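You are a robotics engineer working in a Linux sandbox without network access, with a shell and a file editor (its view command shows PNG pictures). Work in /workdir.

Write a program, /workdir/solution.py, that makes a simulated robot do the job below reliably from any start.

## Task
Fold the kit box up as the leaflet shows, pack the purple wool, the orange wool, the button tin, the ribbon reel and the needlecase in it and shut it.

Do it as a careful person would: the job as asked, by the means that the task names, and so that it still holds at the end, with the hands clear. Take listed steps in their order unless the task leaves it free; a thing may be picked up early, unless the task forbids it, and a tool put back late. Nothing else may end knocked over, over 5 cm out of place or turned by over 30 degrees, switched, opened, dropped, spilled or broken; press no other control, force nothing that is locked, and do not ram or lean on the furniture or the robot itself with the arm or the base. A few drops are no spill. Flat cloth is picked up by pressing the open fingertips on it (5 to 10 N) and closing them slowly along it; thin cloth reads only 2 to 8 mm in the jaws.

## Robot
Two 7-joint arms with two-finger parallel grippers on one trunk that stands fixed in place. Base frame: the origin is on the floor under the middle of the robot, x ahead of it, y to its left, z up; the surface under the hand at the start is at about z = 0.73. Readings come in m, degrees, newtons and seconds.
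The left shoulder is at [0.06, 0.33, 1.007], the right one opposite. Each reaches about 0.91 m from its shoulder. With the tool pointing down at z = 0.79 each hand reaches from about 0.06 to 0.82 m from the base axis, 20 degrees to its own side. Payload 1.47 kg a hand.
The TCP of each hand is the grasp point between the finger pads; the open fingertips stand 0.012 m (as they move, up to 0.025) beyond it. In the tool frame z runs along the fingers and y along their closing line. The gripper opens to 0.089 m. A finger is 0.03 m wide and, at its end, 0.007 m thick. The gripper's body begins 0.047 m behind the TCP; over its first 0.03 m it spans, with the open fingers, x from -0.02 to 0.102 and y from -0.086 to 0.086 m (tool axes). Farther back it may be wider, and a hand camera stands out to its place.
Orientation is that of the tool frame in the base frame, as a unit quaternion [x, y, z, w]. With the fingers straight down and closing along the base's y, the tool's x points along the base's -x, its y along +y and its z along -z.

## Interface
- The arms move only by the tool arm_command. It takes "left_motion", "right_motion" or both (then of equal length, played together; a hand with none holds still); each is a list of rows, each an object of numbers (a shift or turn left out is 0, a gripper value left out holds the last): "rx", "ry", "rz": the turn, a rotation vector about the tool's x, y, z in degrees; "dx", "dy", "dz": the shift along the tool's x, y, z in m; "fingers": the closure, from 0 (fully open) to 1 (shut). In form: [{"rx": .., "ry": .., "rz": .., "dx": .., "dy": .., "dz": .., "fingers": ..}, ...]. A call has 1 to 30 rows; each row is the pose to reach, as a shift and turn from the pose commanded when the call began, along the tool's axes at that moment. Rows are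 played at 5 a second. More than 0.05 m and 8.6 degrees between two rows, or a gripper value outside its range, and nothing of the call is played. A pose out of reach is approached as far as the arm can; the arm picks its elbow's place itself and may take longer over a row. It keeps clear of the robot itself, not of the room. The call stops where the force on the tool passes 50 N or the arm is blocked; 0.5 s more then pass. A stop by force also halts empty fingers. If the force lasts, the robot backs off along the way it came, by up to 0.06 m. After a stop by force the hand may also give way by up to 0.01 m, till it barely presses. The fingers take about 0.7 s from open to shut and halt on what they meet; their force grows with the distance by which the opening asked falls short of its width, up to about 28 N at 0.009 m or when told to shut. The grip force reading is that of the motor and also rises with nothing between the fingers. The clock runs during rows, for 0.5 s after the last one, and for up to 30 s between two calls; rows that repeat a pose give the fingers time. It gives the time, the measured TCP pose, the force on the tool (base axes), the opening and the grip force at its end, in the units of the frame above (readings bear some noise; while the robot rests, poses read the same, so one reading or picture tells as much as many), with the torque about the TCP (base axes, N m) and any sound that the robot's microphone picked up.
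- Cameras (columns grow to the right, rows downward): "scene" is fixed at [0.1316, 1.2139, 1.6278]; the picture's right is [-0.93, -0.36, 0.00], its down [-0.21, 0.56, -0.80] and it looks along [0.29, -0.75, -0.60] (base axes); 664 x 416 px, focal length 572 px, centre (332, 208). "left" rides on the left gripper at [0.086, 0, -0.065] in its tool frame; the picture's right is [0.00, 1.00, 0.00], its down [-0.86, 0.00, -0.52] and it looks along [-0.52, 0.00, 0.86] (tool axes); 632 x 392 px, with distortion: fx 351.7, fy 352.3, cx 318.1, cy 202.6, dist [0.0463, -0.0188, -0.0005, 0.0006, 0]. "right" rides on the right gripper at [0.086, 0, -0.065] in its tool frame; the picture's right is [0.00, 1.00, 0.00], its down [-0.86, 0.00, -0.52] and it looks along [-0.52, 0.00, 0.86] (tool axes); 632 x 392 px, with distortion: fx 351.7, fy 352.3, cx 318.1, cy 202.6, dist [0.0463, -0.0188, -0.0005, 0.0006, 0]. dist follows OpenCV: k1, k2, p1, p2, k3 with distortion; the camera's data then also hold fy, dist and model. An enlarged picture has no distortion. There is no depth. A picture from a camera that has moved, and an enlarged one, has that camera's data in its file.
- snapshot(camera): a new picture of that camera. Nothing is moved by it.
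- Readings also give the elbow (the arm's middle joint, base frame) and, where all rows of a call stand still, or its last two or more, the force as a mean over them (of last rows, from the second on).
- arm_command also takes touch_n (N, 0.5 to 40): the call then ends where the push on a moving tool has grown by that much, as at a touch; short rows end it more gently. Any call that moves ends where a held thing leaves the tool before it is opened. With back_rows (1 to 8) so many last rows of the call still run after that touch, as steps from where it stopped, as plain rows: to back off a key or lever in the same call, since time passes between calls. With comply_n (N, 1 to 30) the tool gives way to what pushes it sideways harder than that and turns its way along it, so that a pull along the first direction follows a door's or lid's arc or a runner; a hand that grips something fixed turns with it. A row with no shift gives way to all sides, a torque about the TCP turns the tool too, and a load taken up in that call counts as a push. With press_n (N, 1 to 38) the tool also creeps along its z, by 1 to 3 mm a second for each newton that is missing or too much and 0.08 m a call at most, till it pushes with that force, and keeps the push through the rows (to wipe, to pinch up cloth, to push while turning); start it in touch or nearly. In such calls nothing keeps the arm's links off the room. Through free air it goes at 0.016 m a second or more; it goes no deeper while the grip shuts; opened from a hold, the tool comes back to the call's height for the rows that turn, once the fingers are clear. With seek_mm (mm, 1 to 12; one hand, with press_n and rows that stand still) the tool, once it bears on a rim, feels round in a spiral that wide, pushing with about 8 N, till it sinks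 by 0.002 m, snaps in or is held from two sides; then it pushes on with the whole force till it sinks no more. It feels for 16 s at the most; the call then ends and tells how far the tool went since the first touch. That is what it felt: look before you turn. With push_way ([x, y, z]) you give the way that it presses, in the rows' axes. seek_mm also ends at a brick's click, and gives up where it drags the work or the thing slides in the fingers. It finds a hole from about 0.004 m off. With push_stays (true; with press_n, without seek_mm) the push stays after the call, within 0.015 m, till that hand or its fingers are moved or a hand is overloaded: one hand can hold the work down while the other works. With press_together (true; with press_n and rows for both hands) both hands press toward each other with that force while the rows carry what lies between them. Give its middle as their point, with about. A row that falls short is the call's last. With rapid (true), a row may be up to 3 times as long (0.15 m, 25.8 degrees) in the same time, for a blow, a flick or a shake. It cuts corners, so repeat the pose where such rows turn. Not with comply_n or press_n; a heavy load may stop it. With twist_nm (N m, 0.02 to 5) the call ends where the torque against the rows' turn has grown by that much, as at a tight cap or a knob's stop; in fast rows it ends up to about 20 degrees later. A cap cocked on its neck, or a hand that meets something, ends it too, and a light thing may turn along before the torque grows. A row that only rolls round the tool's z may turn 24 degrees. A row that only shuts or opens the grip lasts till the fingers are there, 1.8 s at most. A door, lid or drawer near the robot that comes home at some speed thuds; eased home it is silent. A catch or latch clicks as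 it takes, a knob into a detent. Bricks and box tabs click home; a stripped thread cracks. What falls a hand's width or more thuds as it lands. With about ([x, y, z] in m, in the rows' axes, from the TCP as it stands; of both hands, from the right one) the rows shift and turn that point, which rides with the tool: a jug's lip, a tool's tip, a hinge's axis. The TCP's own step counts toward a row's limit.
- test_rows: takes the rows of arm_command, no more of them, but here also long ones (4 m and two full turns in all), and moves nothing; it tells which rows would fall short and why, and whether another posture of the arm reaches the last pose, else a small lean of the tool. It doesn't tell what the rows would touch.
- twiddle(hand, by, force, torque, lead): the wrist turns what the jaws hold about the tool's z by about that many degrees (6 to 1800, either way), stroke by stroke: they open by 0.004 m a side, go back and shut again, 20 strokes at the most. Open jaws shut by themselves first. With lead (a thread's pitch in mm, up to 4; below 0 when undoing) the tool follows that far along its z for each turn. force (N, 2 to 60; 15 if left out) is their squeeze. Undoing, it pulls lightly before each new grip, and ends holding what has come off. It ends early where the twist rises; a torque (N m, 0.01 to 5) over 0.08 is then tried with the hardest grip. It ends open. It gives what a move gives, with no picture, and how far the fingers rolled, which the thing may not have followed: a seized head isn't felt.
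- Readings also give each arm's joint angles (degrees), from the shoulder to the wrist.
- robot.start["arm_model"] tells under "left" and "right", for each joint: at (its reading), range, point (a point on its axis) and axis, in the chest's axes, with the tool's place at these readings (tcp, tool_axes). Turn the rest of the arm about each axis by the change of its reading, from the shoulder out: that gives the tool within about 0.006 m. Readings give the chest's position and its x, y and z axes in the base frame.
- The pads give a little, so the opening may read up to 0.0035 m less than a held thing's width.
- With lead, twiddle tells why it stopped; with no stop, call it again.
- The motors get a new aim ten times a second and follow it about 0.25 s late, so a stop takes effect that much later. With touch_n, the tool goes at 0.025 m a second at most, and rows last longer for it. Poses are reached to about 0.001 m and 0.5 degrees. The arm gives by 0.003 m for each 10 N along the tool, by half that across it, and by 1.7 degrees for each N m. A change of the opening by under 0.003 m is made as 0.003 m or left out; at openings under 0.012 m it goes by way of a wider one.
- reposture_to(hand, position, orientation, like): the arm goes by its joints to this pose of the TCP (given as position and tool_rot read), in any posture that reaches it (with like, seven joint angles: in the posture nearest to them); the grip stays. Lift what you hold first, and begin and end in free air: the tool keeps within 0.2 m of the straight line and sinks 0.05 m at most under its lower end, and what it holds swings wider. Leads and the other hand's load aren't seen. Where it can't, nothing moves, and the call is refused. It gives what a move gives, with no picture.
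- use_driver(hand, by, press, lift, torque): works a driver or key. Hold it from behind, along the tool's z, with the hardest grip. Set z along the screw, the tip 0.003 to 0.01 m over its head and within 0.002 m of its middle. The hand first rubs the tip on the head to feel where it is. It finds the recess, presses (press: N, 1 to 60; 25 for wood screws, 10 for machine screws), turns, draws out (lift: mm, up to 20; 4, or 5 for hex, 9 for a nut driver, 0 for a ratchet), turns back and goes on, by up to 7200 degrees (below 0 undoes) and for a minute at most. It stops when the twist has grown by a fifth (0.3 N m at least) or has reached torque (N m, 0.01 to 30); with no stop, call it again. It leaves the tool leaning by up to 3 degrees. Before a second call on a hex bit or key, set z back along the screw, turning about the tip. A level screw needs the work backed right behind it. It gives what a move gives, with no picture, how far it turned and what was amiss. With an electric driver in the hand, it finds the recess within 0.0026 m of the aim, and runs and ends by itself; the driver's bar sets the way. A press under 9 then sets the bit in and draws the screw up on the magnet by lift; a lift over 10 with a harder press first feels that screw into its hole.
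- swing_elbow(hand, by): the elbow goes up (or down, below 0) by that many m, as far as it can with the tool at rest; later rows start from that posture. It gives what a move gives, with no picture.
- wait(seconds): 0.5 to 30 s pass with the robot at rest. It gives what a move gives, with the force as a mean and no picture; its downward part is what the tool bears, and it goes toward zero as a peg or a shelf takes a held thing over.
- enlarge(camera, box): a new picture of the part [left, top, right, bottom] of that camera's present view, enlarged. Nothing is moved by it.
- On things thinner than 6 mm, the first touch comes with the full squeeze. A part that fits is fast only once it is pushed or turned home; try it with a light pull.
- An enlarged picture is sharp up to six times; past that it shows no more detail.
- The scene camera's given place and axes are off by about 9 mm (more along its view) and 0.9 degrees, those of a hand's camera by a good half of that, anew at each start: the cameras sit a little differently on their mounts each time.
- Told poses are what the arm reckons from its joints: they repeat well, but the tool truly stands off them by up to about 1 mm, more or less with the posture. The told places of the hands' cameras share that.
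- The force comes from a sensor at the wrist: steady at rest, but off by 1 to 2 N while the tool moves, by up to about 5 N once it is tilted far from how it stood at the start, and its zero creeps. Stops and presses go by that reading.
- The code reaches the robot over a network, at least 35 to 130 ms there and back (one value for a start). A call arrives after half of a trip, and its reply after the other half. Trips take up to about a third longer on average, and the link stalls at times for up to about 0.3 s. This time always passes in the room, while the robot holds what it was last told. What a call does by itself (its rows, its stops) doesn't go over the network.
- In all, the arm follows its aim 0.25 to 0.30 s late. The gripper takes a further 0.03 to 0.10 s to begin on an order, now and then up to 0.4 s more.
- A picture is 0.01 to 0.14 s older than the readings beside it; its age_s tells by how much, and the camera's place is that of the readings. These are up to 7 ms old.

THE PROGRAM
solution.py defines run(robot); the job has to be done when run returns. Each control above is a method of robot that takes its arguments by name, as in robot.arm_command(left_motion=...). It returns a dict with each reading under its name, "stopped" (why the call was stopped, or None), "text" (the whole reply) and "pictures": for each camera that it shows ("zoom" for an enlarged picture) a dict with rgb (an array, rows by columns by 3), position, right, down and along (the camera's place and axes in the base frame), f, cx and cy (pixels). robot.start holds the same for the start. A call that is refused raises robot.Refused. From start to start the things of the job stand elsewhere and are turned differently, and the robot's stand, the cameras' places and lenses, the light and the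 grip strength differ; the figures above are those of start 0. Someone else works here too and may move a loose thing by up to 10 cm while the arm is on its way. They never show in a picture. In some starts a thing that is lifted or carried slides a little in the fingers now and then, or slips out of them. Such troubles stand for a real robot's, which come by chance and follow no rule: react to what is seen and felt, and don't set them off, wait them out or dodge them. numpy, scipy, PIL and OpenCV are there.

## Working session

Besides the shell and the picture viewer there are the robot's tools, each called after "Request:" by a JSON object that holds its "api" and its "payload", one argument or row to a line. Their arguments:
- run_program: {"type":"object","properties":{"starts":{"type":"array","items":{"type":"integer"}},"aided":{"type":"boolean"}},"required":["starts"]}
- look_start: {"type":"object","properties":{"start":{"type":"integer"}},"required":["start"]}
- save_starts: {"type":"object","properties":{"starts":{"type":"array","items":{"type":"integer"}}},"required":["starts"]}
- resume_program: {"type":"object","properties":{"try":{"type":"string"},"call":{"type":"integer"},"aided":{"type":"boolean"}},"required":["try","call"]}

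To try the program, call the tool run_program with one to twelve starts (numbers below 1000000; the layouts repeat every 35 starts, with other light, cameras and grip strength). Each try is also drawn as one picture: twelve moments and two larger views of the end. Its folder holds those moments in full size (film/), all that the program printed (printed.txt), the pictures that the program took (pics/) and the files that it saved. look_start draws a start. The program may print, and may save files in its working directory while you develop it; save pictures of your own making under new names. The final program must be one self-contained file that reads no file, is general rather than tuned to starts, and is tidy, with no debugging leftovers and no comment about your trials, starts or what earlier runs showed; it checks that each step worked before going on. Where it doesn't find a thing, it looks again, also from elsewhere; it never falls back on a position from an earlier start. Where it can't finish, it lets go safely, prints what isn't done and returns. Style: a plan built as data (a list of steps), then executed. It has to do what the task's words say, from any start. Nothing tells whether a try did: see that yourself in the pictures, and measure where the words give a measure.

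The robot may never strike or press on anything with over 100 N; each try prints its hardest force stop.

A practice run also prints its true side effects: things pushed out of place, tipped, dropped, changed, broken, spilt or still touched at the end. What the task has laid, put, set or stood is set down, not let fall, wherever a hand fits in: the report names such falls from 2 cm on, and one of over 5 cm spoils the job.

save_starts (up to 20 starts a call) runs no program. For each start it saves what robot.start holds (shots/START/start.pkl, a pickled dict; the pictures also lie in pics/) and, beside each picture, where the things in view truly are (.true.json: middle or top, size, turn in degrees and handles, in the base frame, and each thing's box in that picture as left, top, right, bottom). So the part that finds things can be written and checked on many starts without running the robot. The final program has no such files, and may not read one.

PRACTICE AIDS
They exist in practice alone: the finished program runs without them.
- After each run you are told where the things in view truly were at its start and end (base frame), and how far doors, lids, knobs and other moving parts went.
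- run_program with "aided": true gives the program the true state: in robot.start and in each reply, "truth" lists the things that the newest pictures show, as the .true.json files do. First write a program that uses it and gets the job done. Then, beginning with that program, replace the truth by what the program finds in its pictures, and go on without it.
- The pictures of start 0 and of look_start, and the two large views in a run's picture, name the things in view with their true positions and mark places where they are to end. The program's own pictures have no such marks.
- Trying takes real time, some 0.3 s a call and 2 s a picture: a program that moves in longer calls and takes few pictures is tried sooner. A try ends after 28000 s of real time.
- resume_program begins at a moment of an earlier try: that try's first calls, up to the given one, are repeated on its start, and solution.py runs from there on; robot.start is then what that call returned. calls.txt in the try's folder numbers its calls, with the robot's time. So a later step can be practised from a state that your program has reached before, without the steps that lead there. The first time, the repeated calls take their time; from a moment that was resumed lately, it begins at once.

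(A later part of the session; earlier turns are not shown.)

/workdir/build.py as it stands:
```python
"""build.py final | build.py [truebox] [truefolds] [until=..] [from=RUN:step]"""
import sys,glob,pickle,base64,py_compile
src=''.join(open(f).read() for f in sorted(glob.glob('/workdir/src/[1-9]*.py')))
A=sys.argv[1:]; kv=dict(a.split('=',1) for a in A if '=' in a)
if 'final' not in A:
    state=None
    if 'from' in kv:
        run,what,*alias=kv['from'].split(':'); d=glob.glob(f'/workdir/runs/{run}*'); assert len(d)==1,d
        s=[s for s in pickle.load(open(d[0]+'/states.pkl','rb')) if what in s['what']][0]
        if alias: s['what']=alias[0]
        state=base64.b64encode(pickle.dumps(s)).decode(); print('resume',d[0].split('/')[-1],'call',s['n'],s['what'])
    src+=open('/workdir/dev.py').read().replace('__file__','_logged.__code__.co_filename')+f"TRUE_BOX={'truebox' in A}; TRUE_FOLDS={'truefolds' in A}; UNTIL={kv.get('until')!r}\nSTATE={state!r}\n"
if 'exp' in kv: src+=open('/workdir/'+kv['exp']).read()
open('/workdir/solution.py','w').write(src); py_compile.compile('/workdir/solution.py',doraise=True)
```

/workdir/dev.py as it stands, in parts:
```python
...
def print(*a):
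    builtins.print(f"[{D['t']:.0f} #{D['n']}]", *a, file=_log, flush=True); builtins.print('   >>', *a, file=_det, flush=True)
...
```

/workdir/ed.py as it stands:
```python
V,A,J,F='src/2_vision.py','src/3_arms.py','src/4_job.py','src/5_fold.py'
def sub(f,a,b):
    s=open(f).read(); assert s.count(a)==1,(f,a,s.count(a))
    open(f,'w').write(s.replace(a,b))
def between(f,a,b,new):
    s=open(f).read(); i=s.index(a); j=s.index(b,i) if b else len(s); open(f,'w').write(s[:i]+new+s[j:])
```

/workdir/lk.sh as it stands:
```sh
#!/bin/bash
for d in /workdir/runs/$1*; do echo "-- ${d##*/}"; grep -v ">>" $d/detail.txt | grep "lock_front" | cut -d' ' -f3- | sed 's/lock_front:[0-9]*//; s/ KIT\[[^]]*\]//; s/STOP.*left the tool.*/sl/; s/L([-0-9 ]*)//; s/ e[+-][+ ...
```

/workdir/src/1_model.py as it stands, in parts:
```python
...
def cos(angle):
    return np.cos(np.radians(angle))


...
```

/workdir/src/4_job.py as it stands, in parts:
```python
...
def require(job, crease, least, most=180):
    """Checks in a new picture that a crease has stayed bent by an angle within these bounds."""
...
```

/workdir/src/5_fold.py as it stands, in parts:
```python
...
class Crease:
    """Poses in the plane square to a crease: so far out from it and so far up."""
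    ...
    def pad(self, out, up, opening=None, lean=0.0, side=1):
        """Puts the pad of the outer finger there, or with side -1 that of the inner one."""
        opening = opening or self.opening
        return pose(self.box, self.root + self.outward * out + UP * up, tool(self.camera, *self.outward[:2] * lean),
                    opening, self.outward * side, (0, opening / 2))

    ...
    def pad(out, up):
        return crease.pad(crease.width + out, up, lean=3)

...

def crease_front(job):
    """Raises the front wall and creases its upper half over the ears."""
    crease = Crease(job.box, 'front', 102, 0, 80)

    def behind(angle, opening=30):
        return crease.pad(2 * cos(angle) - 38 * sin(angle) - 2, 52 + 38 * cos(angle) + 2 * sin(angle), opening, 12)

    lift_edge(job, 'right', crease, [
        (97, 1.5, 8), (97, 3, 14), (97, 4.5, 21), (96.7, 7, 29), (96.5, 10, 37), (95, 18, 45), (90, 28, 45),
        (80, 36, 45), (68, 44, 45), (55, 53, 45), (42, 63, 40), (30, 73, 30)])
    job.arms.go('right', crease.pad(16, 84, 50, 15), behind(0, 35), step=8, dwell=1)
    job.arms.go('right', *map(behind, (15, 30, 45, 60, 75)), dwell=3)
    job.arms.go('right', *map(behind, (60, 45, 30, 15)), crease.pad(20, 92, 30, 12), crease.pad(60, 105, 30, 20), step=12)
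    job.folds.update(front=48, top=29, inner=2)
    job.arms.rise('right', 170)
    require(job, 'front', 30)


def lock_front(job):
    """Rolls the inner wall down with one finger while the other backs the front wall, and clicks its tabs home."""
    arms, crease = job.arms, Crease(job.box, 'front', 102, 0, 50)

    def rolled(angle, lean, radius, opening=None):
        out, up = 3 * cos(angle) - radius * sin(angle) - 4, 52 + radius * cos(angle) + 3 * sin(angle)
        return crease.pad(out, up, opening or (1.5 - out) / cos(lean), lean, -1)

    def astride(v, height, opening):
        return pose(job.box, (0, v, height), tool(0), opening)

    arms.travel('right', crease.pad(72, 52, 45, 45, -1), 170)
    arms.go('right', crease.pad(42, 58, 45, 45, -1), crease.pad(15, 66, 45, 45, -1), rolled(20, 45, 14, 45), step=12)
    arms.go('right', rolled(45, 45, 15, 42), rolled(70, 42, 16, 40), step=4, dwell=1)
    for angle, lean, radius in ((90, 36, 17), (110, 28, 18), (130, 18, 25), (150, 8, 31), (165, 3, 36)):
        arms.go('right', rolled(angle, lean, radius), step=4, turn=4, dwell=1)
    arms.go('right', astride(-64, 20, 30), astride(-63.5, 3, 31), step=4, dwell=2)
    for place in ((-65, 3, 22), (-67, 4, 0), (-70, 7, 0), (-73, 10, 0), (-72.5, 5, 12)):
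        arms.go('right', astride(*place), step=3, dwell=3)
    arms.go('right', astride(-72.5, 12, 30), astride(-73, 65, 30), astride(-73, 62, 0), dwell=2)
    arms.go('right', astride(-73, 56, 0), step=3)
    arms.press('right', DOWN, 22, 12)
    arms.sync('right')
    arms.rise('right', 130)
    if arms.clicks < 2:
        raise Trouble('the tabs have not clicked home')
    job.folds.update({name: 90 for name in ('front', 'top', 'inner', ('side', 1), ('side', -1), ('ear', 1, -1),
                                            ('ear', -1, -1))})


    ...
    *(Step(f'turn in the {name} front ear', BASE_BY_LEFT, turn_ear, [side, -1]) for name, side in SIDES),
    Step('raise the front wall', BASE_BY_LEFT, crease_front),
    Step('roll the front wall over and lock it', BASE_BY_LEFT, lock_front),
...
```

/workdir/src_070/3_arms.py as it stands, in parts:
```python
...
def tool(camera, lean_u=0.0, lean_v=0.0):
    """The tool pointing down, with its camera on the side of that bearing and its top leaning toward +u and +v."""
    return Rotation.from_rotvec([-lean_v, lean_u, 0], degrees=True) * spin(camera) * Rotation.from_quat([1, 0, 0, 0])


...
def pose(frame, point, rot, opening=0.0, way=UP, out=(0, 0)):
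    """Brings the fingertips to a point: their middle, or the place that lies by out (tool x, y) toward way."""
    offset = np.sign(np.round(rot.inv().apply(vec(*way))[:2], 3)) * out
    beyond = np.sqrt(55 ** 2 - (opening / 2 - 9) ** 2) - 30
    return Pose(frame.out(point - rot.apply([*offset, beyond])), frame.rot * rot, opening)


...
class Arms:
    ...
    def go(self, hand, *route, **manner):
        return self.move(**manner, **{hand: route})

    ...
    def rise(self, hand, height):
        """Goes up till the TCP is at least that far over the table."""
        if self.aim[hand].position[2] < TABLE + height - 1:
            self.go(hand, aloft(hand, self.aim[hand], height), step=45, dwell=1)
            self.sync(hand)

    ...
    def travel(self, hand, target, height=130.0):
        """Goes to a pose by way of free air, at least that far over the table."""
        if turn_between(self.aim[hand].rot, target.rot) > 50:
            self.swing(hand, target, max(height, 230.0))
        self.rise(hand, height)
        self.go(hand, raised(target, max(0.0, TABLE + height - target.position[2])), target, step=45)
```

Request:
{"api": "run_program", "payload": {
  "starts": [22,24,26,27,28,29,30,31],
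  "aided": true
}}

```text
start 22: the program ran to its end; ended at 865 s after 446 calls; force stops 0; side effects: none; picture: runs/078_start22/film.png
truly, at the start (base frame, m): kit box middle [0.61, 0.131, 0.731], turned -2.0 degrees; purple wool middle [0.822, -0.216, 0.739], turned 102.0 degrees; kit box inside top [0.61, 0.133, 0.733], turned -2.0 degrees; orange wool middle [0.523, -0.156, 0.739], turned -173.0 degrees; button tin middle [0.607, -0.154, 0.739], turned -57.0 degrees; ribbon reel middle [0.639, -0.255, 0.738], turned 100.0 degrees; needlecase middle [0.425, -0.055, 0.738], turned -155.0 degrees; kit box left side middle [0.489, 0.136, 0.731], turned to 0.0 degrees (shut 90.0, open 0.0); kit box left front ear middle [0.485, 0.033, 0.731], turned to -0.0 degrees (shut 90.0, open 0.0); kit box left back ear middle [0.493, 0.236, 0.731], turned to 0.0 degrees (shut 90.0, open 0.0); kit box front wall middle [0.606, 0.03, 0.731], turned to -0.0 degrees (shut 90.0, open 0.0); kit box wall top middle [0.605, 0.002, 0.731], turned to -0.0 degrees (shut 90.0, open 0.0); kit box inner wall middle [0.604, -0.026, 0.731], turned to -0.0 degrees (shut 90.0, open 0.0); kit box back wall middle [0.614, 0.232, 0.731], turned to -0.0 degrees (shut 90.0, open 0.0); kit box left lid wing middle [0.508, 0.335, 0.731], turned to 0.0 degrees (shut 90.0, open 0.0); kit box lid middle [0.618, 0.328, 0.731], turned to 0.0 degrees (shut 90.0, open 0.0)
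truly, at the end (base frame, m): kit box middle [0.486, 0.169, 0.731], turned -3.0 degrees; kit box inside top [0.486, 0.17, 0.733], turned -3.0 degrees; button tin middle [0.51, 0.206, 0.742], turned -168.0 degrees; kit box left back ear middle [0.421, 0.246, 0.756], turned to 89.4 degrees (shut 90.0, open 0.0); kit box back wall middle [0.49, 0.246, 0.756], turned to 87.4 degrees (shut 90.0, open 0.0); kit box left lid wing middle [0.394, 0.178, 0.762], turned to 89.7 degrees (shut 90.0, open 0.0); kit box lid middle [0.487, 0.176, 0.781], turned to 92.3 degrees (shut 90.0, open 0.0); kit box left side middle [0.39, 0.174, 0.756], turned to 90.0 degrees (shut 90.0, open 0.0); kit box right back ear middle [0.559, 0.238, 0.756], turned to 89.4 degrees (shut 90.0, open 0.0); kit box wall top middle [0.482, 0.095, 0.781], turned to 89.4 degrees (shut 90.0, open 0.0); kit box front wall middle [0.482, 0.092, 0.756], turned to 89.4 degrees (shut 90.0, open 0.0); kit box left front ear middle [0.415, 0.099, 0.756], turned to 89.6 degrees (shut 90.0, open 0.0); kit box inner wall middle [0.482, 0.099, 0.756], turned to 89.8 degrees (shut 90.0, open 0.0); kit box lid flap middle [0.483, 0.104, 0.761], turned to 87.3 degrees (shut 90.0, open 0.0); kit box right lid wing middle [0.578, 0.168, 0.762], turned to 89.5 degrees (shut 90.0, open 0.0); kit box right front ear middle [0.549, 0.092, 0.756], turned to 89.6 degrees (shut 90.0, open 0.0)
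truly, parts that move: kit box left side turns from 90 (shut) to 0 (open) degrees: 0 at the start, 0 to 160.7 on the way, 90 at the end; kit box left front ear turns from 90 (shut) to 0 (open) degrees: -0 at the start, -77.8 to 151.6 on the way, 89.6 at the end; kit box left back ear turns from 90 (shut) to 0 (open) degrees: 0 at the start, -77.7 to 150.3 on the way, 89.4 at the end; kit box front wall turns from 90 (shut) to 0 (open) degrees: -0 at the start, -0 to 90.7 on the way, 89.4 at the end; kit box wall top turns from 90 (shut) to 0 (open) degrees: -0 at the start, -0 to 98.2 on the way, 89.4 at the end; kit box inner wall turns from 90 (shut) to 0 (open) degrees: -0 at the start, -0 to 109.2 on the way, 89.8 at the end; kit box back wall turns from 90 (shut) to 0 (open) degrees: -0 at the start, -0.1 to 90.5 on the way, 87.4 at the end; kit box left lid wing turns from 90 (shut) to 0 (open) degrees: 0 at the start, 0 to 172 on the way, 89.7 at the end

start 24: the program ran to its end; ended at 558 s after 314 calls; force stops 0; side effects: none; picture: runs/078_start24/film.png
truly, at the start (base frame, m): kit box middle [0.486, 0.215, 0.731], turned -10.0 degrees; purple wool middle [0.708, -0.07, 0.739], turned 131.0 degrees; kit box inside top [0.486, 0.217, 0.733], turned -10.0 degrees; orange wool middle [0.745, 0.066, 0.739], turned 68.0 degrees; button tin middle [0.602, 0.029, 0.739], turned 19.0 degrees; ribbon reel middle [0.553, -0.136, 0.738], turned 150.0 degrees; needlecase middle [0.463, -0.098, 0.738], turned -178.0 degrees; kit box back wall middle [0.503, 0.315, 0.731], turned to -0.0 degrees (shut 90.0, open 0.0); kit box left side middle [0.366, 0.236, 0.731], turned to 0.0 degrees (shut 90.0, open 0.0); kit box left back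 ear middle [0.384, 0.336, 0.731], turned to 0.0 degrees (shut 90.0, open 0.0); kit box front wall middle [0.468, 0.115, 0.731], turned to -0.0 degrees (shut 90.0, open 0.0); kit box right side middle [0.605, 0.194, 0.731], turned to 0.0 degrees (shut 90.0, open 0.0); kit box right back ear middle [0.622, 0.293, 0.731], turned to 0.0 degrees (shut 90.0, open 0.0); kit box lid middle [0.52, 0.409, 0.731], turned to 0.0 degrees (shut 90.0, open 0.0); kit box wall top middle [0.463, 0.088, 0.731], turned to -0.0 degrees (shut 90.0, open 0.0); kit box left front ear middle [0.349, 0.135, 0.731], turned to -0.0 degrees (shut 90.0, open 0.0)
truly, at the end (base frame, m): kit box middle [0.464, 0.174, 0.731], turned -5.0 degrees; kit box inside top [0.464, 0.176, 0.733], turned -5.0 degrees; orange wool middle [0.745, 0.066, 0.739], turned 68.0 degrees; button tin middle [0.642, -0.129, 0.739], turned 5.0 degrees; ribbon reel middle [0.553, -0.136, 0.738], turned 150.0 degrees; needlecase middle [0.463, -0.098, 0.738], turned -178.0 degrees; kit box inner wall middle [0.456, 0.09, 0.784], turned to 66.9 degrees (shut 90.0, open 0.0); kit box wall top middle [0.454, 0.067, 0.773], turned to 42.8 degrees (shut 90.0, open 0.0); kit box front wall middle [0.455, 0.082, 0.751], turned to 50.6 degrees (shut 90.0, open 0.0); kit box right front ear middle [0.524, 0.094, 0.756], turned to 87.5 degrees (shut 90.0, open 0.0); kit box left front ear middle [0.39, 0.106, 0.756], turned to 87.5 degrees (shut 90.0, open 0.0); kit box left side middle [0.368, 0.183, 0.756], turned to 90.3 degrees (shut 90.0, open 0.0); kit box right side middle [0.56, 0.165, 0.756], turned to 90.3 degrees (shut 90.0, open 0.0); kit box back wall middle [0.473, 0.275, 0.732], turned to 0.0 degrees (shut 90.0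, open 0.0); kit box left back ear middle [0.359, 0.279, 0.756], turned to -39.7 degrees (shut 90.0, open 0.0); kit box right back ear middle [0.586, 0.257, 0.756], turned to -41.1 degrees (shut 90.0, open 0.0)
truly, parts that move: kit box back wall turns from 90 (shut) to 0 (open) degrees: -0 at the start, -0 to 1 on the way, 0 at the end; kit box left side turns from 90 (shut) to 0 (open) degrees: 0 at the start, 0 to 160.7 on the way, 90.3 at the end; kit box left back ear turns from 90 (shut) to 0 (open) degrees: 0 at the start, -77.4 to 0.1 on the way, -39.7 at the end; kit box front wall turns from 90 (shut) to 0 (open) degrees: -0 at the start, -0 to 90.9 on the way, 50.6 at the end; kit box right side turns from 90 (shut) to 0 (open) degrees: 0 at the start, 0 to 161 on the way, 90.3 at the end; kit box right back ear turns from 90 (shut) to 0 (open) degrees: 0 at the start, -78.6 to 0 on the way, -41.1 at the end; kit box lid turns from 90 (shut) to 0 (open) degrees: 0 at the start, -0.5 to 0 on the way, -0.1 at the end; kit box wall top turns from 90 (shut) to 0 (open) degrees: -0 at the start, -0.1 to 82 on the way, 42.8 at the end

start 26: the program ran to its end; ended at 616 s after 344 calls; force stops 1, the hardest at 50 N; side effects: none; picture: runs/078_start26/film.png
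truly, at the start (base frame, m): kit box middle [0.583, 0.168, 0.731], turned 15.0 degrees; purple wool middle [0.57, -0.182, 0.739], turned -170.0 degrees; kit box inside top [0.583, 0.17, 0.733], turned 15.0 degrees; orange wool middle [0.484, -0.071, 0.739], turned -67.0 degrees; button tin middle [0.798, -0.015, 0.739], turned 92.0 degrees; ribbon reel middle [0.706, -0.042, 0.738], turned 151.0 degrees; needlecase middle [0.801, -0.105, 0.738], turned -151.0 degrees; kit box left back ear middle [0.44, 0.233, 0.731], turned to 0.0 degrees (shut 90.0, open 0.0); kit box back wall middle [0.556, 0.266, 0.731], turned to -0.0 degrees (shut 90.0, open 0.0); kit box left side middle [0.466, 0.136, 0.731], turned to 0.0 degrees (shut 90.0, open 0.0); kit box left lid wing middle [0.423, 0.332, 0.731], turned to 0.0 degrees (shut 90.0, open 0.0); kit box lid middle [0.531, 0.359, 0.731], turned to 0.0 degrees (shut 90.0, open 0.0); kit box left front ear middle [0.493, 0.037, 0.731], turned to -0.0 degrees (shut 90.0, open 0.0); kit box right back ear middle [0.673, 0.297, 0.731], turned to 0.0 degrees (shut 90.0, open 0.0); kit box front wall middle [0.61, 0.071, 0.731], turned to -0.0 degrees (shut 90.0, open 0.0); kit box lid flap middle [0.507, 0.447, 0.731], turned to 0.0 degrees (shut 90.0, open 0.0)
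truly, at the end (base frame, m): kit box middle [0.467, 0.166, 0.731], turned -4.0 degrees; purple wool middle [0.57, -0.182, 0.739], turned -170.0 degrees; kit box inside top [0.467, 0.168, 0.733], turned -4.0 degrees; orange wool middle [0.43, -0.108, 0.739], turned -67.0 degrees; button tin middle [0.798, -0.015, 0.739], turned 92.0 degrees; ribbon reel middle [0.687, -0.102, 0.738], turned 148.0 degrees; needlecase middle [0.801, -0.105, 0.738], turned -151.0 degrees; kit box inner wall middle [0.462, 0.079, 0.785], turned to 74.4 degrees (shut 90.0, open 0.0); kit box wall top middle [0.46, 0.058, 0.773], turned to 32.4 degrees (shut 90.0, open 0.0); kit box front wall middle [0.461, 0.074, 0.75], turned to 49.9 degrees (shut 90.0, open 0.0); kit box right front ear middle [0.529, 0.088, 0.756], turned to 87.6 degrees (shut 90.0, open 0.0); kit box left front ear middle [0.395, 0.096, 0.756], turned to 87.5 degrees (shut 90.0, open 0.0); kit box right side middle [0.563, 0.16, 0.756], turned to 90.5 degrees (shut 90.0, open 0.0); kit box left side middle [0.371, 0.172, 0.756], turned to 90.4 degrees (shut 90.0, open 0.0); kit box back wall middle [0.473, 0.267, 0.732], turned to 0.0 degrees (shut 90.0, open 0.0); kit box right back ear middle [0.587, 0.253, 0.756], turned to -42.1 degrees (shut 90.0, open 0.0)
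truly, parts that move: kit box left back ear turns from 90 (shut) to 0 (open) degrees: 0 at the start, -77.4 to 0.1 on the way, -39.8 at the end; kit box back wall turns from 90 (shut) to 0 (open) degrees: -0 at the start, -0 to 0.9 on the way, 0 at the end; kit box left side turns from 90 (shut) to 0 (open) degrees: 0 at the start, 0 to 160.7 on the way, 90.4 at the end; kit box left lid wing turns from 90 (shut) to 0 (open) degrees: 0 at the start, 0 to 0 on the way, 0 at the end; kit box lid turns from 90 (shut) to 0 (open) degrees: 0 at the start, -0.3 to 0.1 on the way, -0.3 at the end; kit box left front ear turns from 90 (shut) to 0 (open) degrees: -0 at the start, -77.5 to 153 on the way, 87.5 at the end; kit box right back ear turns from 90 (shut) to 0 (open) degrees: 0 at the start, -78.9 to 0.7 on the way, -42.1 at the end; kit box front wall turns from 90 (shut) to 0 (open) degrees: -0 at the start, -0 to 90.9 on the way, 49.9 at the end

start 27: the program ran to its end; ended at 829 s after 446 calls; force stops 0; side effects: none; picture: runs/078_start27/film.png
truly, at the start (base frame, m): kit box middle [0.579, 0.219, 0.731], turned 31.0 degrees; purple wool middle [0.545, -0.046, 0.739], turned -3.0 degrees; kit box inside top [0.578, 0.22, 0.733], turned 31.0 degrees; orange wool middle [0.622, -0.204, 0.739], turned -143.0 degrees; button tin middle [0.397, 0.021, 0.739], turned -130.0 degrees; ribbon reel middle [0.702, -0.047, 0.738], turned -148.0 degrees; needlecase middle [0.606, -0.11, 0.738], turned -23.0 degrees; kit box left back ear middle [0.423, 0.243, 0.731], turned to 0.0 degrees (shut 90.0, open 0.0); kit box left side middle [0.475, 0.156, 0.731], turned to 0.0 degrees (shut 90.0, open 0.0); kit box left lid wing middle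 [0.381, 0.334, 0.731], turned to 0.0 degrees (shut 90.0, open 0.0); kit box back wall middle [0.527, 0.305, 0.731], turned to -0.0 degrees (shut 90.0, open 0.0); kit box lid middle [0.477, 0.388, 0.731], turned to 0.0 degrees (shut 90.0, open 0.0); kit box left front ear middle [0.528, 0.068, 0.731], turned to -0.0 degrees (shut 90.0, open 0.0); kit box front wall middle [0.631, 0.132, 0.731], turned to -0.0 degrees (shut 90.0, open 0.0); kit box lid flap middle [0.43, 0.466, 0.731], turned to 0.0 degrees (shut 90.0, open 0.0); kit box wall top middle [0.645, 0.108, 0.731], turned to -0.0 degrees (shut 90.0, open 0.0)
truly, at the end (base frame, m): kit box middle [0.48, 0.164, 0.731], turned -3.0 degrees; purple wool middle [0.43, 0.138, 0.742], turned -93.0 degrees; kit box inside top [0.48, 0.165, 0.733], turned -3.0 degrees; ribbon reel middle [0.439, 0.202, 0.741], turned 96.0 degrees; needlecase middle [0.535, 0.143, 0.741], turned -93.0 degrees; kit box left back ear middle [0.414, 0.24, 0.756], turned to 89.4 degrees (shut 90.0, open 0.0); kit box back wall middle [0.484, 0.241, 0.756], turned to 87.4 degrees (shut 90.0, open 0.0); kit box left lid wing middle [0.388, 0.172, 0.762], turned to 89.4 degrees (shut 90.0, open 0.0); kit box lid middle [0.48, 0.171, 0.78], turned to 92.7 degrees (shut 90.0, open 0.0); kit box left side middle [0.383, 0.168, 0.756], turned to 89.8 degrees (shut 90.0, open 0.0); kit box right back ear middle [0.552, 0.234, 0.756], turned to 89.4 degrees (shut 90.0, open 0.0); kit box wall top middle [0.476, 0.09, 0.781], turned to 86.1 degrees (shut 90.0, open 0.0); kit box front wall middle [0.476, 0.087, 0.756], turned to 89.4 degrees (shut 90.0, open 0.0); kit box left front ear middle [0.409, 0.093, 0.756], turned to 89.6 degrees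 (shut 90.0, open 0.0); kit box inner wall middle [0.477, 0.094, 0.757], turned to 93.0 degrees (shut 90.0, open 0.0); kit box lid flap middle [0.477, 0.098, 0.76], turned to 87.0 degrees (shut 90.0, open 0.0)
truly, parts that move: kit box left back ear turns from 90 (shut) to 0 (open) degrees: 0 at the start, -77.8 to 150.8 on the way, 89.4 at the end; kit box left side turns from 90 (shut) to 0 (open) degrees: 0 at the start, 0 to 160.8 on the way, 89.8 at the end; kit box left lid wing turns from 90 (shut) to 0 (open) degrees: 0 at the start, 0 to 172 on the way, 89.4 at the end; kit box back wall turns from 90 (shut) to 0 (open) degrees: -0 at the start, -0 to 90.5 on the way, 87.4 at the end; kit box lid turns from 90 (shut) to 0 (open) degrees: 0 at the start, -2.1 to 92.7 on the way, 92.7 at the end; kit box left front ear turns from 90 (shut) to 0 (open) degrees: -0 at the start, -77.8 to 150.4 on the way, 89.6 at the end; kit box front wall turns from 90 (shut) to 0 (open) degrees: -0 at the start, -0 to 90.8 on the way, 89.4 at the end; kit box lid flap turns from 90 (shut) to 0 (open) degrees: 0 at the start, -0.8 to 116.3 on the way, 87 at the end

start 28: the program ran to its end; ended at 868 s after 446 calls; force stops 0; side effects: none; picture: runs/078_start28/film.png
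truly, at the start (base frame, m): kit box middle [0.594, 0.217, 0.731], turned 13.0 degrees; purple wool middle [0.625, -0.236, 0.739], turned -47.0 degrees; kit box inside top [0.593, 0.218, 0.733], turned 13.0 degrees; orange wool middle [0.497, -0.06, 0.739], turned 86.0 degrees; button tin middle [0.52, -0.182, 0.739], turned 99.0 degrees; ribbon reel middle [0.725, -0.184, 0.738], turned -45.0 degrees; needlecase middle [0.809, -0.18, 0.738], turned 82.0 degrees; kit box left front ear middle [0.499, 0.09, 0.731], turned to -0.0 degrees (shut 90.0, open 0.0); kit box left side middle [0.476, 0.189, 0.731], turned to 0.0 degrees (shut 90.0, open 0.0); kit box front wall middle [0.616, 0.118, 0.731], turned to -0.0 degrees (shut 90.0, open 0.0); kit box wall top middle [0.623, 0.091, 0.731], turned to -0.0 degrees (shut 90.0, open 0.0); kit box left back ear middle [0.453, 0.288, 0.731], turned to 0.0 degrees (shut 90.0, open 0.0); kit box inner wall middle [0.629, 0.064, 0.731], turned to -0.0 degrees (shut 90.0, open 0.0); kit box back wall middle [0.571, 0.315, 0.731], turned to -0.0 degrees (shut 90.0, open 0.0); kit box right front ear middle [0.735, 0.144, 0.731], turned to -0.0 degrees (shut 90.0, open 0.0); kit box right side middle [0.712, 0.244, 0.731], turned to 0.0 degrees (shut 90.0, open 0.0)
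truly, at the end (base frame, m): kit box middle [0.479, 0.17, 0.731], turned -4.0 degrees; kit box inside top [0.479, 0.172, 0.733], turned -4.0 degrees; orange wool middle [0.486, 0.143, 0.742], turned -93.0 degrees; kit box left back ear middle [0.415, 0.248, 0.756], turned to 89.4 degrees (shut 90.0, open 0.0); kit box back wall middle [0.484, 0.248, 0.756], turned to 87.4 degrees (shut 90.0, open 0.0); kit box left lid wing middle [0.387, 0.18, 0.761], turned to 89.7 degrees (shut 90.0, open 0.0); kit box lid middle [0.48, 0.177, 0.78], turned to 93.1 degrees (shut 90.0, open 0.0); kit box left side middle [0.383, 0.176, 0.756], turned to 89.8 degrees (shut 90.0, open 0.0); kit box right back ear middle [0.553, 0.239, 0.756], turned to 89.4 degrees (shut 90.0, open 0.0); kit box wall top middle [0.475, 0.097, 0.781], turned to 87.8 degrees (shut 90.0, open 0.0); kit box front wall middle [0.474, 0.093, 0.756], turned to 89.4 degrees (shut 90.0, open 0.0); kit box left front ear middle [0.407, 0.101, 0.756], turned to 89.6 degrees (shut 90.0, open 0.0); kit box inner wall middle [0.475, 0.1, 0.757], turned to 91.4 degrees (shut 90.0, open 0.0); kit box lid flap middle [0.475, 0.105, 0.759], turned to 86.6 degrees (shut 90.0, open 0.0); kit box right lid wing middle [0.571, 0.169, 0.761], turned to 89.8 degrees (shut 90.0, open 0.0); kit box right front ear middle [0.542, 0.093, 0.756], turned to 89.6 degrees (shut 90.0, open 0.0)
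truly, parts that move: kit box left front ear turns from 90 (shut) to 0 (open) degrees: -0 at the start, -77.1 to 151.9 on the way, 89.6 at the end; kit box left side turns from 90 (shut) to 0 (open) degrees: 0 at the start, 0 to 160.5 on the way, 89.8 at the end; kit box front wall turns from 90 (shut) to 0 (open) degrees: -0 at the start, -0 to 90.7 on the way, 89.4 at the end; kit box wall top turns from 90 (shut) to 0 (open) degrees: -0 at the start, -0 to 96.1 on the way, 87.8 at the end; kit box left back ear turns from 90 (shut) to 0 (open) degrees: 0 at the start, -77 to 151.3 on the way, 89.4 at the end; kit box inner wall turns from 90 (shut) to 0 (open) degrees: -0 at the start, -0 to 109.6 on the way, 91.4 at the end; kit box back wall turns from 90 (shut) to 0 (open) degrees: -0 at the start, -0.1 to 90.5 on the way, 87.4 at the end; kit box right front ear turns from 90 (shut) to 0 (open) degrees: -0 at the start, -78.8 to 151.5 on the way, 89.6 at the end

start 29: the program ran to its end; ended at 573 s after 329 calls; force stops 0; side effects: none; picture: runs/078_start29/film.png
truly, at the start (base frame, m): kit box middle [0.629, 0.279, 0.731], turned 50.0 degrees; purple wool middle [0.614, 0.053, 0.739], turned 176.0 degrees; kit box inside top [0.627, 0.28, 0.733], turned 50.0 degrees; orange wool middle [0.531, -0.011, 0.739], turned -171.0 degrees; button tin middle [0.663, -0.111, 0.739], turned -169.0 degrees; ribbon reel middle [0.774, -0.018, 0.738], turned 151.0 degrees; needlecase middle [0.677, -0.029, 0.738], turned 15.0 degrees; kit box left lid wing middle [0.404, 0.324, 0.731], turned to 0.0 degrees (shut 90.0, open 0.0); kit box left back ear middle [0.474, 0.252, 0.731], turned to 0.0 degrees (shut 90.0, open 0.0);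 kit box lid middle [0.478, 0.407, 0.731], turned to 0.0 degrees (shut 90.0, open 0.0); kit box back wall middle [0.552, 0.345, 0.731], turned to -0.0 degrees (shut 90.0, open 0.0); kit box left side middle [0.55, 0.187, 0.731], turned to 0.0 degrees (shut 90.0, open 0.0); kit box lid flap middle [0.408, 0.466, 0.731], turned to 0.0 degrees (shut 90.0, open 0.0); kit box right lid wing middle [0.548, 0.493, 0.731], turned to 0.0 degrees (shut 90.0, open 0.0); kit box left front ear middle [0.629, 0.121, 0.731], turned to -0.0 degrees (shut 90.0, open 0.0); kit box right back ear middle [0.63, 0.437, 0.731], turned to 0.0 degrees (shut 90.0, open 0.0)
truly, at the end (base frame, m): kit box middle [0.472, 0.17, 0.731], turned -2.0 degrees; purple wool middle [0.444, -0.101, 0.739], turned 172.0 degrees; kit box inside top [0.472, 0.172, 0.733], turned -2.0 degrees; orange wool middle [0.534, -0.099, 0.739], turned -179.0 degrees; button tin middle [0.663, -0.111, 0.739], turned -169.0 degrees; ribbon reel middle [0.774, -0.018, 0.738], turned 151.0 degrees; needlecase middle [0.677, -0.029, 0.738], turned 15.0 degrees; kit box inner wall middle [0.469, 0.084, 0.785], turned to 71.9 degrees (shut 90.0, open 0.0); kit box wall top middle [0.469, 0.062, 0.773], turned to 34.9 degrees (shut 90.0, open 0.0); kit box front wall middle [0.469, 0.078, 0.751], turned to 50.8 degrees (shut 90.0, open 0.0); kit box right front ear middle [0.537, 0.094, 0.756], turned to 87.4 degrees (shut 90.0, open 0.0); kit box left front ear middle [0.402, 0.098, 0.756], turned to 87.5 degrees (shut 90.0, open 0.0); kit box right side middle [0.568, 0.167, 0.756], turned to 90.2 degrees (shut 90.0, open 0.0); kit box left side middle [0.376, 0.173, 0.756], turned to 90.2 degrees (shut 90.0, open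 0.0); kit box back wall middle [0.475, 0.271, 0.732], turned to 0.0 degrees (shut 90.0, open 0.0); kit box right back ear middle [0.589, 0.261, 0.756], turned to -40.5 degrees (shut 90.0, open 0.0)
truly, parts that move: kit box left lid wing turns from 90 (shut) to 0 (open) degrees: 0 at the start, 0 to 0 on the way, 0 at the end; kit box left back ear turns from 90 (shut) to 0 (open) degrees: 0 at the start, -77 to 0.1 on the way, -39.4 at the end; kit box lid turns from 90 (shut) to 0 (open) degrees: 0 at the start, -0.3 to 0 on the way, -0.3 at the end; kit box back wall turns from 90 (shut) to 0 (open) degrees: -0 at the start, -0 to 0.9 on the way, 0 at the end; kit box left side turns from 90 (shut) to 0 (open) degrees: 0 at the start, 0 to 160.5 on the way, 90.2 at the end; kit box lid flap turns from 90 (shut) to 0 (open) degrees: 0 at the start, 0 to 0 on the way, 0 at the end; kit box right lid wing turns from 90 (shut) to 0 (open) degrees: 0 at the start, 0 to 0 on the way, 0 at the end; kit box left front ear turns from 90 (shut) to 0 (open) degrees: -0 at the start, -77 to 152 on the way, 87.5 at the end

start 30: the program ran to its end; ended at 975 s after 528 calls; force stops 0; side effects: none; picture: runs/078_start30/film.png
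truly, at the start (base frame, m): kit box middle [0.628, 0.341, 0.731], turned 18.0 degrees; purple wool middle [0.495, 0.123, 0.739], turned 26.0 degrees; kit box inside top [0.628, 0.342, 0.733], turned 18.0 degrees; orange wool middle [0.67, 0.028, 0.739], turned 109.0 degrees; button tin middle [0.538, -0.004, 0.739], turned 9.0 degrees; ribbon reel middle [0.785, 0.03, 0.738], turned -176.0 degrees; needlecase middle [0.702, -0.064, 0.738], turned 65.0 degrees; kit box left side middle [0.513, 0.304, 0.731], turned to 0.0 degrees (shut 90.0, open 0.0); kit box left back ear middle [0.482, 0.4, 0.731], turned to 0.0 degrees (shut 90.0, open 0.0); kit box left front ear middle [0.544, 0.206, 0.731], turned to -0.0 degrees (shut 90.0, open 0.0); kit box back wall middle [0.597, 0.437, 0.731], turned to -0.0 degrees (shut 90.0, open 0.0); kit box left lid wing middle [0.462, 0.498, 0.731], turned to 0.0 degrees (shut 90.0, open 0.0); kit box front wall middle [0.659, 0.244, 0.731], turned to -0.0 degrees (shut 90.0, open 0.0); kit box wall top middle [0.668, 0.218, 0.731], turned to -0.0 degrees (shut 90.0, open 0.0); kit box lid middle [0.568, 0.529, 0.731], turned to 0.0 degrees (shut 90.0, open 0.0); kit box inner wall middle [0.676, 0.192, 0.731], turned to -0.0 degrees (shut 90.0, open 0.0)
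truly, at the end (base frame, m): kit box middle [0.475, 0.167, 0.731], turned -4.0 degrees; kit box inside top [0.475, 0.169, 0.733], turned -4.0 degrees; orange wool middle [0.482, 0.139, 0.742], turned 86.0 degrees; button tin middle [0.502, 0.205, 0.742], turned -120.0 degrees; ribbon reel middle [0.435, 0.207, 0.741], turned 63.0 degrees; kit box left back ear middle [0.412, 0.246, 0.756], turned to 89.4 degrees (shut 90.0, open 0.0); kit box back wall middle [0.481, 0.245, 0.756], turned to 87.5 degrees (shut 90.0, open 0.0); kit box left lid wing middle [0.383, 0.178, 0.76], turned to 89.6 degrees (shut 90.0, open 0.0); kit box lid middle [0.475, 0.174, 0.779], turned to 93.6 degrees (shut 90.0, open 0.0); kit box left side middle [0.379, 0.174, 0.756], turned to 90.0 degrees (shut 90.0, open 0.0); kit box right back ear middle [0.549, 0.235, 0.756], turned to 89.4 degrees (shut 90.0, open 0.0); kit box wall top middle [0.469, 0.094, 0.781], turned to 89.4 degrees (shut 90.0, open 0.0); kit box front wall middle [0.469, 0.091, 0.756], turned to 89.4 degrees (shut 90.0, open 0.0); kit box left front ear middle [0.402, 0.099, 0.756], turned to 89.6 degrees (shut 90.0, open 0.0); kit box inner wall middle [0.47, 0.098, 0.756], turned to 89.8 degrees (shut 90.0, open 0.0); kit box lid flap middle [0.47, 0.102, 0.758], turned to 86.1 degrees (shut 90.0, open 0.0)
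truly, parts that move: kit box left side turns from 90 (shut) to 0 (open) degrees: 0 at the start, 0 to 160.9 on the way, 90 at the end; kit box left back ear turns from 90 (shut) to 0 (open) degrees: 0 at the start, -78.2 to 153.4 on the way, 89.4 at the end; kit box left front ear turns from 90 (shut) to 0 (open) degrees: -0 at the start, -78.2 to 152.7 on the way, 89.6 at the end; kit box back wall turns from 90 (shut) to 0 (open) degrees: -0 at the start, -0 to 90.5 on the way, 87.5 at the end; kit box left lid wing turns from 90 (shut) to 0 (open) degrees: 0 at the start, 0 to 172 on the way, 89.6 at the end; kit box front wall turns from 90 (shut) to 0 (open) degrees: -0 at the start, -0 to 90.6 on the way, 89.4 at the end; kit box wall top turns from 90 (shut) to 0 (open) degrees: -0 at the start, -0.1 to 97.4 on the way, 89.4 at the end; kit box lid turns from 90 (shut) to 0 (open) degrees: 0 at the start, -2.2 to 93.6 on the way, 93.6 at the end

start 31: the program ran to its end; ended at 533 s after 296 calls; force stops 0; side effects: none; picture: runs/078_start31/film.png
truly, at the start (base frame, m): kit box middle [0.542, 0.173, 0.731], turned -9.0 degrees; purple wool middle [0.663, -0.231, 0.739], turned -154.0 degrees; kit box inside top [0.542, 0.175, 0.733], turned -9.0 degrees; orange wool middle [0.558, -0.1, 0.739], turned 34.0 degrees; button tin middle [0.712, -0.144, 0.739], turned 148.0 degrees; ribbon reel middle [0.898, -0.157, 0.738], turned 34.0 degrees; needlecase middle [0.406, -0.138, 0.738], turned -177.0 degrees; kit box left side middle [0.422, 0.192, 0.731], turned to 0.0 degrees (shut 90.0, open 0.0); kit box left front ear middle [0.406, 0.091, 0.731], turned to -0.0 degrees (shut 90.0, open 0.0); kit box front wall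 middle [0.526, 0.073, 0.731], turned to -0.0 degrees (shut 90.0, open 0.0); kit box wall top middle [0.522, 0.046, 0.731], turned to -0.0 degrees (shut 90.0, open 0.0); kit box inner wall middle [0.517, 0.019, 0.731], turned to -0.0 degrees (shut 90.0, open 0.0); kit box left back ear middle [0.438, 0.291, 0.731], turned to 0.0 degrees (shut 90.0, open 0.0); kit box back wall middle [0.557, 0.273, 0.731], turned to -0.0 degrees (shut 90.0, open 0.0); kit box right side middle [0.661, 0.154, 0.731], turned to 0.0 degrees (shut 90.0, open 0.0); kit box right front ear middle [0.645, 0.053, 0.731], turned to -0.0 degrees (shut 90.0, open 0.0)
truly, at the end (base frame, m): kit box middle [0.469, 0.172, 0.731], turned -4.0 degrees; purple wool middle [0.663, -0.231, 0.739], turned -154.0 degrees; kit box inside top [0.47, 0.173, 0.733], turned -4.0 degrees; orange wool middle [0.558, -0.1, 0.739], turned 34.0 degrees; button tin middle [0.712, -0.144, 0.739], turned 148.0 degrees; ribbon reel middle [0.898, -0.157, 0.738], turned 34.0 degrees; needlecase middle [0.406, -0.138, 0.738], turned -177.0 degrees; kit box inner wall middle [0.463, 0.087, 0.784], turned to 76.4 degrees (shut 90.0, open 0.0); kit box wall top middle [0.461, 0.064, 0.773], turned to 32.9 degrees (shut 90.0, open 0.0); kit box front wall middle [0.462, 0.08, 0.751], turned to 51.0 degrees (shut 90.0, open 0.0); kit box right front ear middle [0.531, 0.092, 0.756], turned to 87.5 degrees (shut 90.0, open 0.0); kit box left front ear middle [0.397, 0.103, 0.756], turned to 87.5 degrees (shut 90.0, open 0.0); kit box right side middle [0.566, 0.164, 0.756], turned to 90.2 degrees (shut 90.0, open 0.0); kit box left side middle [0.373, 0.179, 0.756], turned to 90.2 degrees (shut 90.0, open 0.0); kit box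 back wall middle [0.477, 0.273, 0.732], turned to 0.0 degrees (shut 90.0, open 0.0); kit box right back ear middle [0.591, 0.257, 0.756], turned to -40.4 degrees (shut 90.0, open 0.0)
truly, parts that move: kit box left side turns from 90 (shut) to 0 (open) degrees: 0 at the start, 0 to 160.7 on the way, 90.2 at the end; kit box left front ear turns from 90 (shut) to 0 (open) degrees: -0 at the start, -77.7 to 152.6 on the way, 87.5 at the end; kit box front wall turns from 90 (shut) to 0 (open) degrees: -0 at the start, -0.1 to 90.7 on the way, 51 at the end; kit box wall top turns from 90 (shut) to 0 (open) degrees: -0 at the start, -0 to 58.8 on the way, 32.9 at the end; kit box inner wall turns from 90 (shut) to 0 (open) degrees: -0 at the start, -0 to 131.5 on the way, 76.4 at the end; kit box left back ear turns from 90 (shut) to 0 (open) degrees: 0 at the start, -77.7 to 0.1 on the way, -40.7 at the end; kit box back wall turns from 90 (shut) to 0 (open) degrees: -0 at the start, -0 to 0.9 on the way, 0 at the end; kit box right side turns from 90 (shut) to 0 (open) degrees: 0 at the start, -0.3 to 160.9 on the way, 90.2 at the end
```

```bash
cd /workdir; for d in runs/078_*; do echo -n "${d##*_} "; grep -v ">>" $d/detail.txt | grep "crease_front" | grep -o "\(inn\|top\|fro\)=[0-9]*\|^#" | tr '\n' ' ' | sed 's/# /|/g; s/||*/|/g'; echo; done; ./lk.sh 078_start24 | cut -c1-1500; ./lk.sh 078_start31 | cut -c1-650;  ./lk.sh 078_start28 | cut -c1-650; ./lk.sh 078_start30 | cut -c1-650
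```

```text
start22 |inn=28 top=9 fro=77 |inn=46 top=31 fro=91 |inn=21 top=13 fro=46 |
start24 |inn=31 top=8 fro=74 |inn=54 top=23 fro=90 |inn=25 top=8 fro=46 |
start26 |inn=48 top=10 fro=64 |inn=72 top=15 fro=84 |inn=35 top=4 fro=41 |
start27 |inn=29 top=11 fro=70 |inn=49 top=22 fro=90 |inn=22 top=8 fro=46 |
start28 |inn=32 top=9 fro=73 |inn=53 top=23 fro=90 |inn=25 top=8 fro=46 |
start29 |inn=34 top=8 fro=72 |inn=61 top=18 fro=90 |inn=29 top=5 fro=46 |
start30 |inn=31 top=9 fro=75 |inn=54 top=25 fro=90 |inn=26 top=9 fro=46 |
start31 |inn=40 top=9 fro=70 |inn=61 top=16 fro=90 |inn=29 top=4 fro=45 |
-- 078_start24
 R(0 -2 1) w45.1 t10 f90| R(-1 -3 7) w41.2 t19 i42| R(-2 -5 10) w30.5 t24 i50| R(-2 -6 13) w28.8 t36 i52| R(-1 -3 8) w30.5 t66 i56| R(1 -3 9) w25.2 t70 i70| R(1 -2 1) w18.5 t82 i81 f88 sl| R(0 -4 6) w18.8| R(-0 -2 4) w31.9 i74 t78| R(-1 -5 2) w24.4 i85| R(-4 -12 5) w9.2 i110 f90 t70| R(2 -7 -2) w9.2| R(4 -1 -6) w9.2| R(-1 -1 1) w14.0 i108 t66| w0.0 i65 t44 f52| w0.0 i70 t47|P R(-6 -3 18) w0.0 i74|rise:515< w0.0 i63 t43| w45.9| R(-1 -2 1) w40.3 f70| R(0 -3 -1) w28.3 f86| R(0 -2 3) w26.9 t45 i67| R(-1 -2 3) w27.2 t55 i76 f89| R(1 -2 3) w25.2 t60 i88 f87| R(2 0 0) w18.8 t67 i97 f88 sl| R(-1 -2 3) w18.8| R(-0 -0 2) w30.8 i91 t62| R(-2 -4 3) w23.5 i98 t64| R(-4 -10 4) w9.2 i111 f90 t69| R(0 -4 -3) w9.2| R(4 3 -8) w9.2| R(-0 2 2) w12.0 i107| w0.0 i65 t43 f52| R(-0 0 1) w0.0 i71 t46 f50|P R(-7 -5 19) w0.0 i74 t48|rise:515< w0.0 i65 t43| w45.6 f54| R(1 -2 1) w40.0 f71| R(-1 -3 -0) w28.3 f88| R(-1 -2 2) w27.2 i68| R(0 -2 3) w27.7 t52 i75| R(0 -2 4) w25.2 t60 i86 f89| R(2 -0 0) w17.9 t67 i98 sl| R(1 -3 4) w18.5| R(-1 -1 3) w31.1 i92 t60| R(-2 -5 2) w23.2 i101| R(-3 -10 4) w9.2 i112 t68| R(0 -4 -3) w9.2| R(4 3 -8) w9.2| R(-0 1 2) w12.9 i108| w0.0 i66 t43 f52| R(0 -0 1) w0.0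 i71 t45|P R(-6 -4 19) w0.0 i75 t48|rise:515< w0.0 i66 t43| R(-1 -1 1) w45.1 f54| R(1 -1 0) w40.0 f72| R(-0 -3 -1) w29.1 f88| R(-0 -3 2) w26.9 f90| R(-1 -3 3) w27.2 t52 i80| R(0 -3 4) w24.4 t60 i88| R(0 -2 4) w18.8 t66 i98| R(0 -1 2) w30.8 i92 f88 t60| R(-2 -5 4) w24.1 i99 t62| R(-3 -11 4) w9.2 i112 f90 t68| R(1 -5 -2
-- 078_start31
 R(-0 -3 -0) w45.6 t6 i32 f90| R(-2 -3 6) w42.7 t14 i49| R(-3 -6 9) w30.0 t18 i62| R(-5 -8 13) w29.5 t20 i72| R(-7 -9 18) w32.4 i95| R(-5 -9 20) w29.5 t16 i132| R(-8 -8 28) w29.3 t20| R(-5 -8 18) w36.5 t28| R(-0 -5 8) w24.5 t26| R(2 -2 2) w18.5 i129 t37| R(3 -2 -2) w9.6 i123 t56| R(4 1 -6) w9.1 i121 t58| R(-1 -2 2) w13.9 t51| w0.0 i81 t29 f52| w0.0 i87|P R(-6 -4 19) w0.0 i91 t31 f54|rise:515< w0.0 i77 t29 f51| R(-0 -1 -1) w45.1 f53| R(-1 -2 -1) w41.5 f70| R(-1 -3 -2) w29.3 f87| R(-0 -1 1) w26.4 t31 i82 f89| R(-1 -2 2) w30.0 t34 i96 f86| R(0 -1 0) w23.5 t39 i109 f89 sl| R(-2 -4 4) w24.0 f90| R(-1 -3 5) w18.5 t42 i120| R(-1 -1 2) w31.2 i111 t38
-- 078_start28
 R(1 -2 1) w45.6 t11 i27 f90| R(-3 -3 7) w40.8 t20 i42| R(-3 -6 10) w30.4 t26 i50| R(-4 -6 12) w28.8 t39| R(-5 -9 14) w29.6 t65| R(-7 -10 22) w28.4 t72 i63| R(1 -3 8) w20.0 t96 i61| R(0 -3 4) w31.6 i56| R(-0 -4 2) w26.4 i65 t94| R(-2 -9 5) w9.6 i110 t70| R(1 -6 -1) w9.6| R(3 -1 -5) w9.2| R(-1 -2 1) w13.2 i104 t74| w0.0| w0.0|P R(-7 -5 18) w0.0 t90 i90 heard: click, click|rise:515< w0.0|
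-- 078_start30
 R(-1 -1 1) w46.0 t12 i27 f90| R(-3 -2 8) w42.3 t22 i43| R(-4 -4 12) w30.8 t30 i49| R(-5 -6 15) w29.1 t43| R(-0 -2 7) w28.8 t75 i46| R(-1 -3 8) w24.8 t93 i50| R(-1 -3 10) w20.0 t97 i60| R(1 -1 4) w31.2 i56| R(0 -3 5) w26.8 i62| R(-1 -5 6) w17.2 i97 t74| R(1 -4 1) w9.2 i109 t71| R(4 1 -5) w9.2| R(-0 -1 1) w12.4 i102 t77| w0.0| w0.0|P R(-6 -5 19) w0.0 t91 i88 heard: click, click|rise:515< w0.0|
```

```bash
cd /workdir && python3 - <<'E'
from ed import *
between(F, 'def crease_front(job):', "    arms.go('right', astride(-64, 20, 30)", '''def raise_front(job):
    """Scoops the front wall up by its far edge and pushes it against the ears; it springs back half way."""
    crease = Crease(job.box, 'front', 102, 0, 80)
    lift_edge(job, 'right', crease, [
        (97, 1.5, 8), (97, 3, 14), (97, 4.5, 21), (96.7, 7, 29), (96.5, 10, 37), (95, 18, 45), (88, 31, 45),
        (77, 45, 45), (63, 58, 45), (47, 68, 40), (30, 75, 30)])
    job.arms.go('right', crease.pad(14, 76, 70, 20), crease.pad(-2, 72, 60, 15), step=8, dwell=4)
    job.arms.go('right', crease.pad(20, 80, 50, 15), crease.pad(50, 80, 50, 20), crease.pad(80, 95, 50, 20), step=12)
    job.folds.update(front=45, top=10, inner=9)
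    job.arms.rise('right', 170)
    require(job, 'front', 30)


def lock_front(job):
    """Rolls the inner wall down with one finger while the other backs the front wall, and clicks its tabs home.
    The finger first presses close to the wall's top, so that the outer of the two creases there gives first."""
    arms, crease = job.arms, Crease(job.box, 'front', 102, 0, 45)

    def tip(out, up, lean=45, opening=None):
        return crease.pad(out, up, opening, lean, -1)

    def astride(v, height, opening):
        return pose(job.box, (0, v, height), tool(0), opening)

    arms.travel('right', tip(85, 56), 170)
    arms.go('right', tip(42, 58), tip(15, 66), tip(-4, 66), step=12)
    for out, up in ((-9, 61), (-11, 56), (-12.5, 51)):
        arms.go('right', tip(out, up, 42), step=2, dwell=1)
    for out, up, lean in ((-17, 47, 32), (-23, 42, 24), (-25, 36, 16), (-22, 26.5, 8), (-16, 18, 3)):
        arms.go('right', tip(out, up, lean, (1.5 - out) / cos(lean)), step=4, turn=4, dwell=1)
''')
sub(F, "BASE_BY_LEFT, crease_front", "BASE_BY_LEFT, raise_front")
E
cat > x.py <<'E'

_le = lift_edge
def lift_edge(job, hand, crease, way):
    if crease.width == 102 and int(job.arms.robot.start['left_position'][0] * 1e4) % 2:
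        print('provoked')
        way = [(97, 1.5, 8), (97, 3, 14), (97, 4.5, 21), (96, 7, 29), (94, 10, 37), (89, 17, 45), (82, 24, 45), (72, 32, 45), (62, 40, 45), (52, 50, 45), (42, 63, 40), (30, 73, 30)]
    _le(job, hand, crease, way)
E
python3 build.py exp=x.py "until=back ear"
cat > rf.sh <<'E'
for d in runs/$1*; do echo -n "${d##*_} $(grep -c provoked $d/log.txt) "; grep -v ">>" $d/detail.txt | grep "raise_front\|lift_edge:[0-9]*<lift" | grep -v "catch_edge\|travel" | grep -o "\(inn\|top\|fro\)=[0-9]*\|^#" | tr '\n' ' ' | sed 's/# /|/g; s/||*/|/g'; grep -h "fold front" $d/log.txt | cut -d' ' -f5- | tr '\n' ' '; echo; done
E
chmod +x rf.sh
```

```text
(no output)
```

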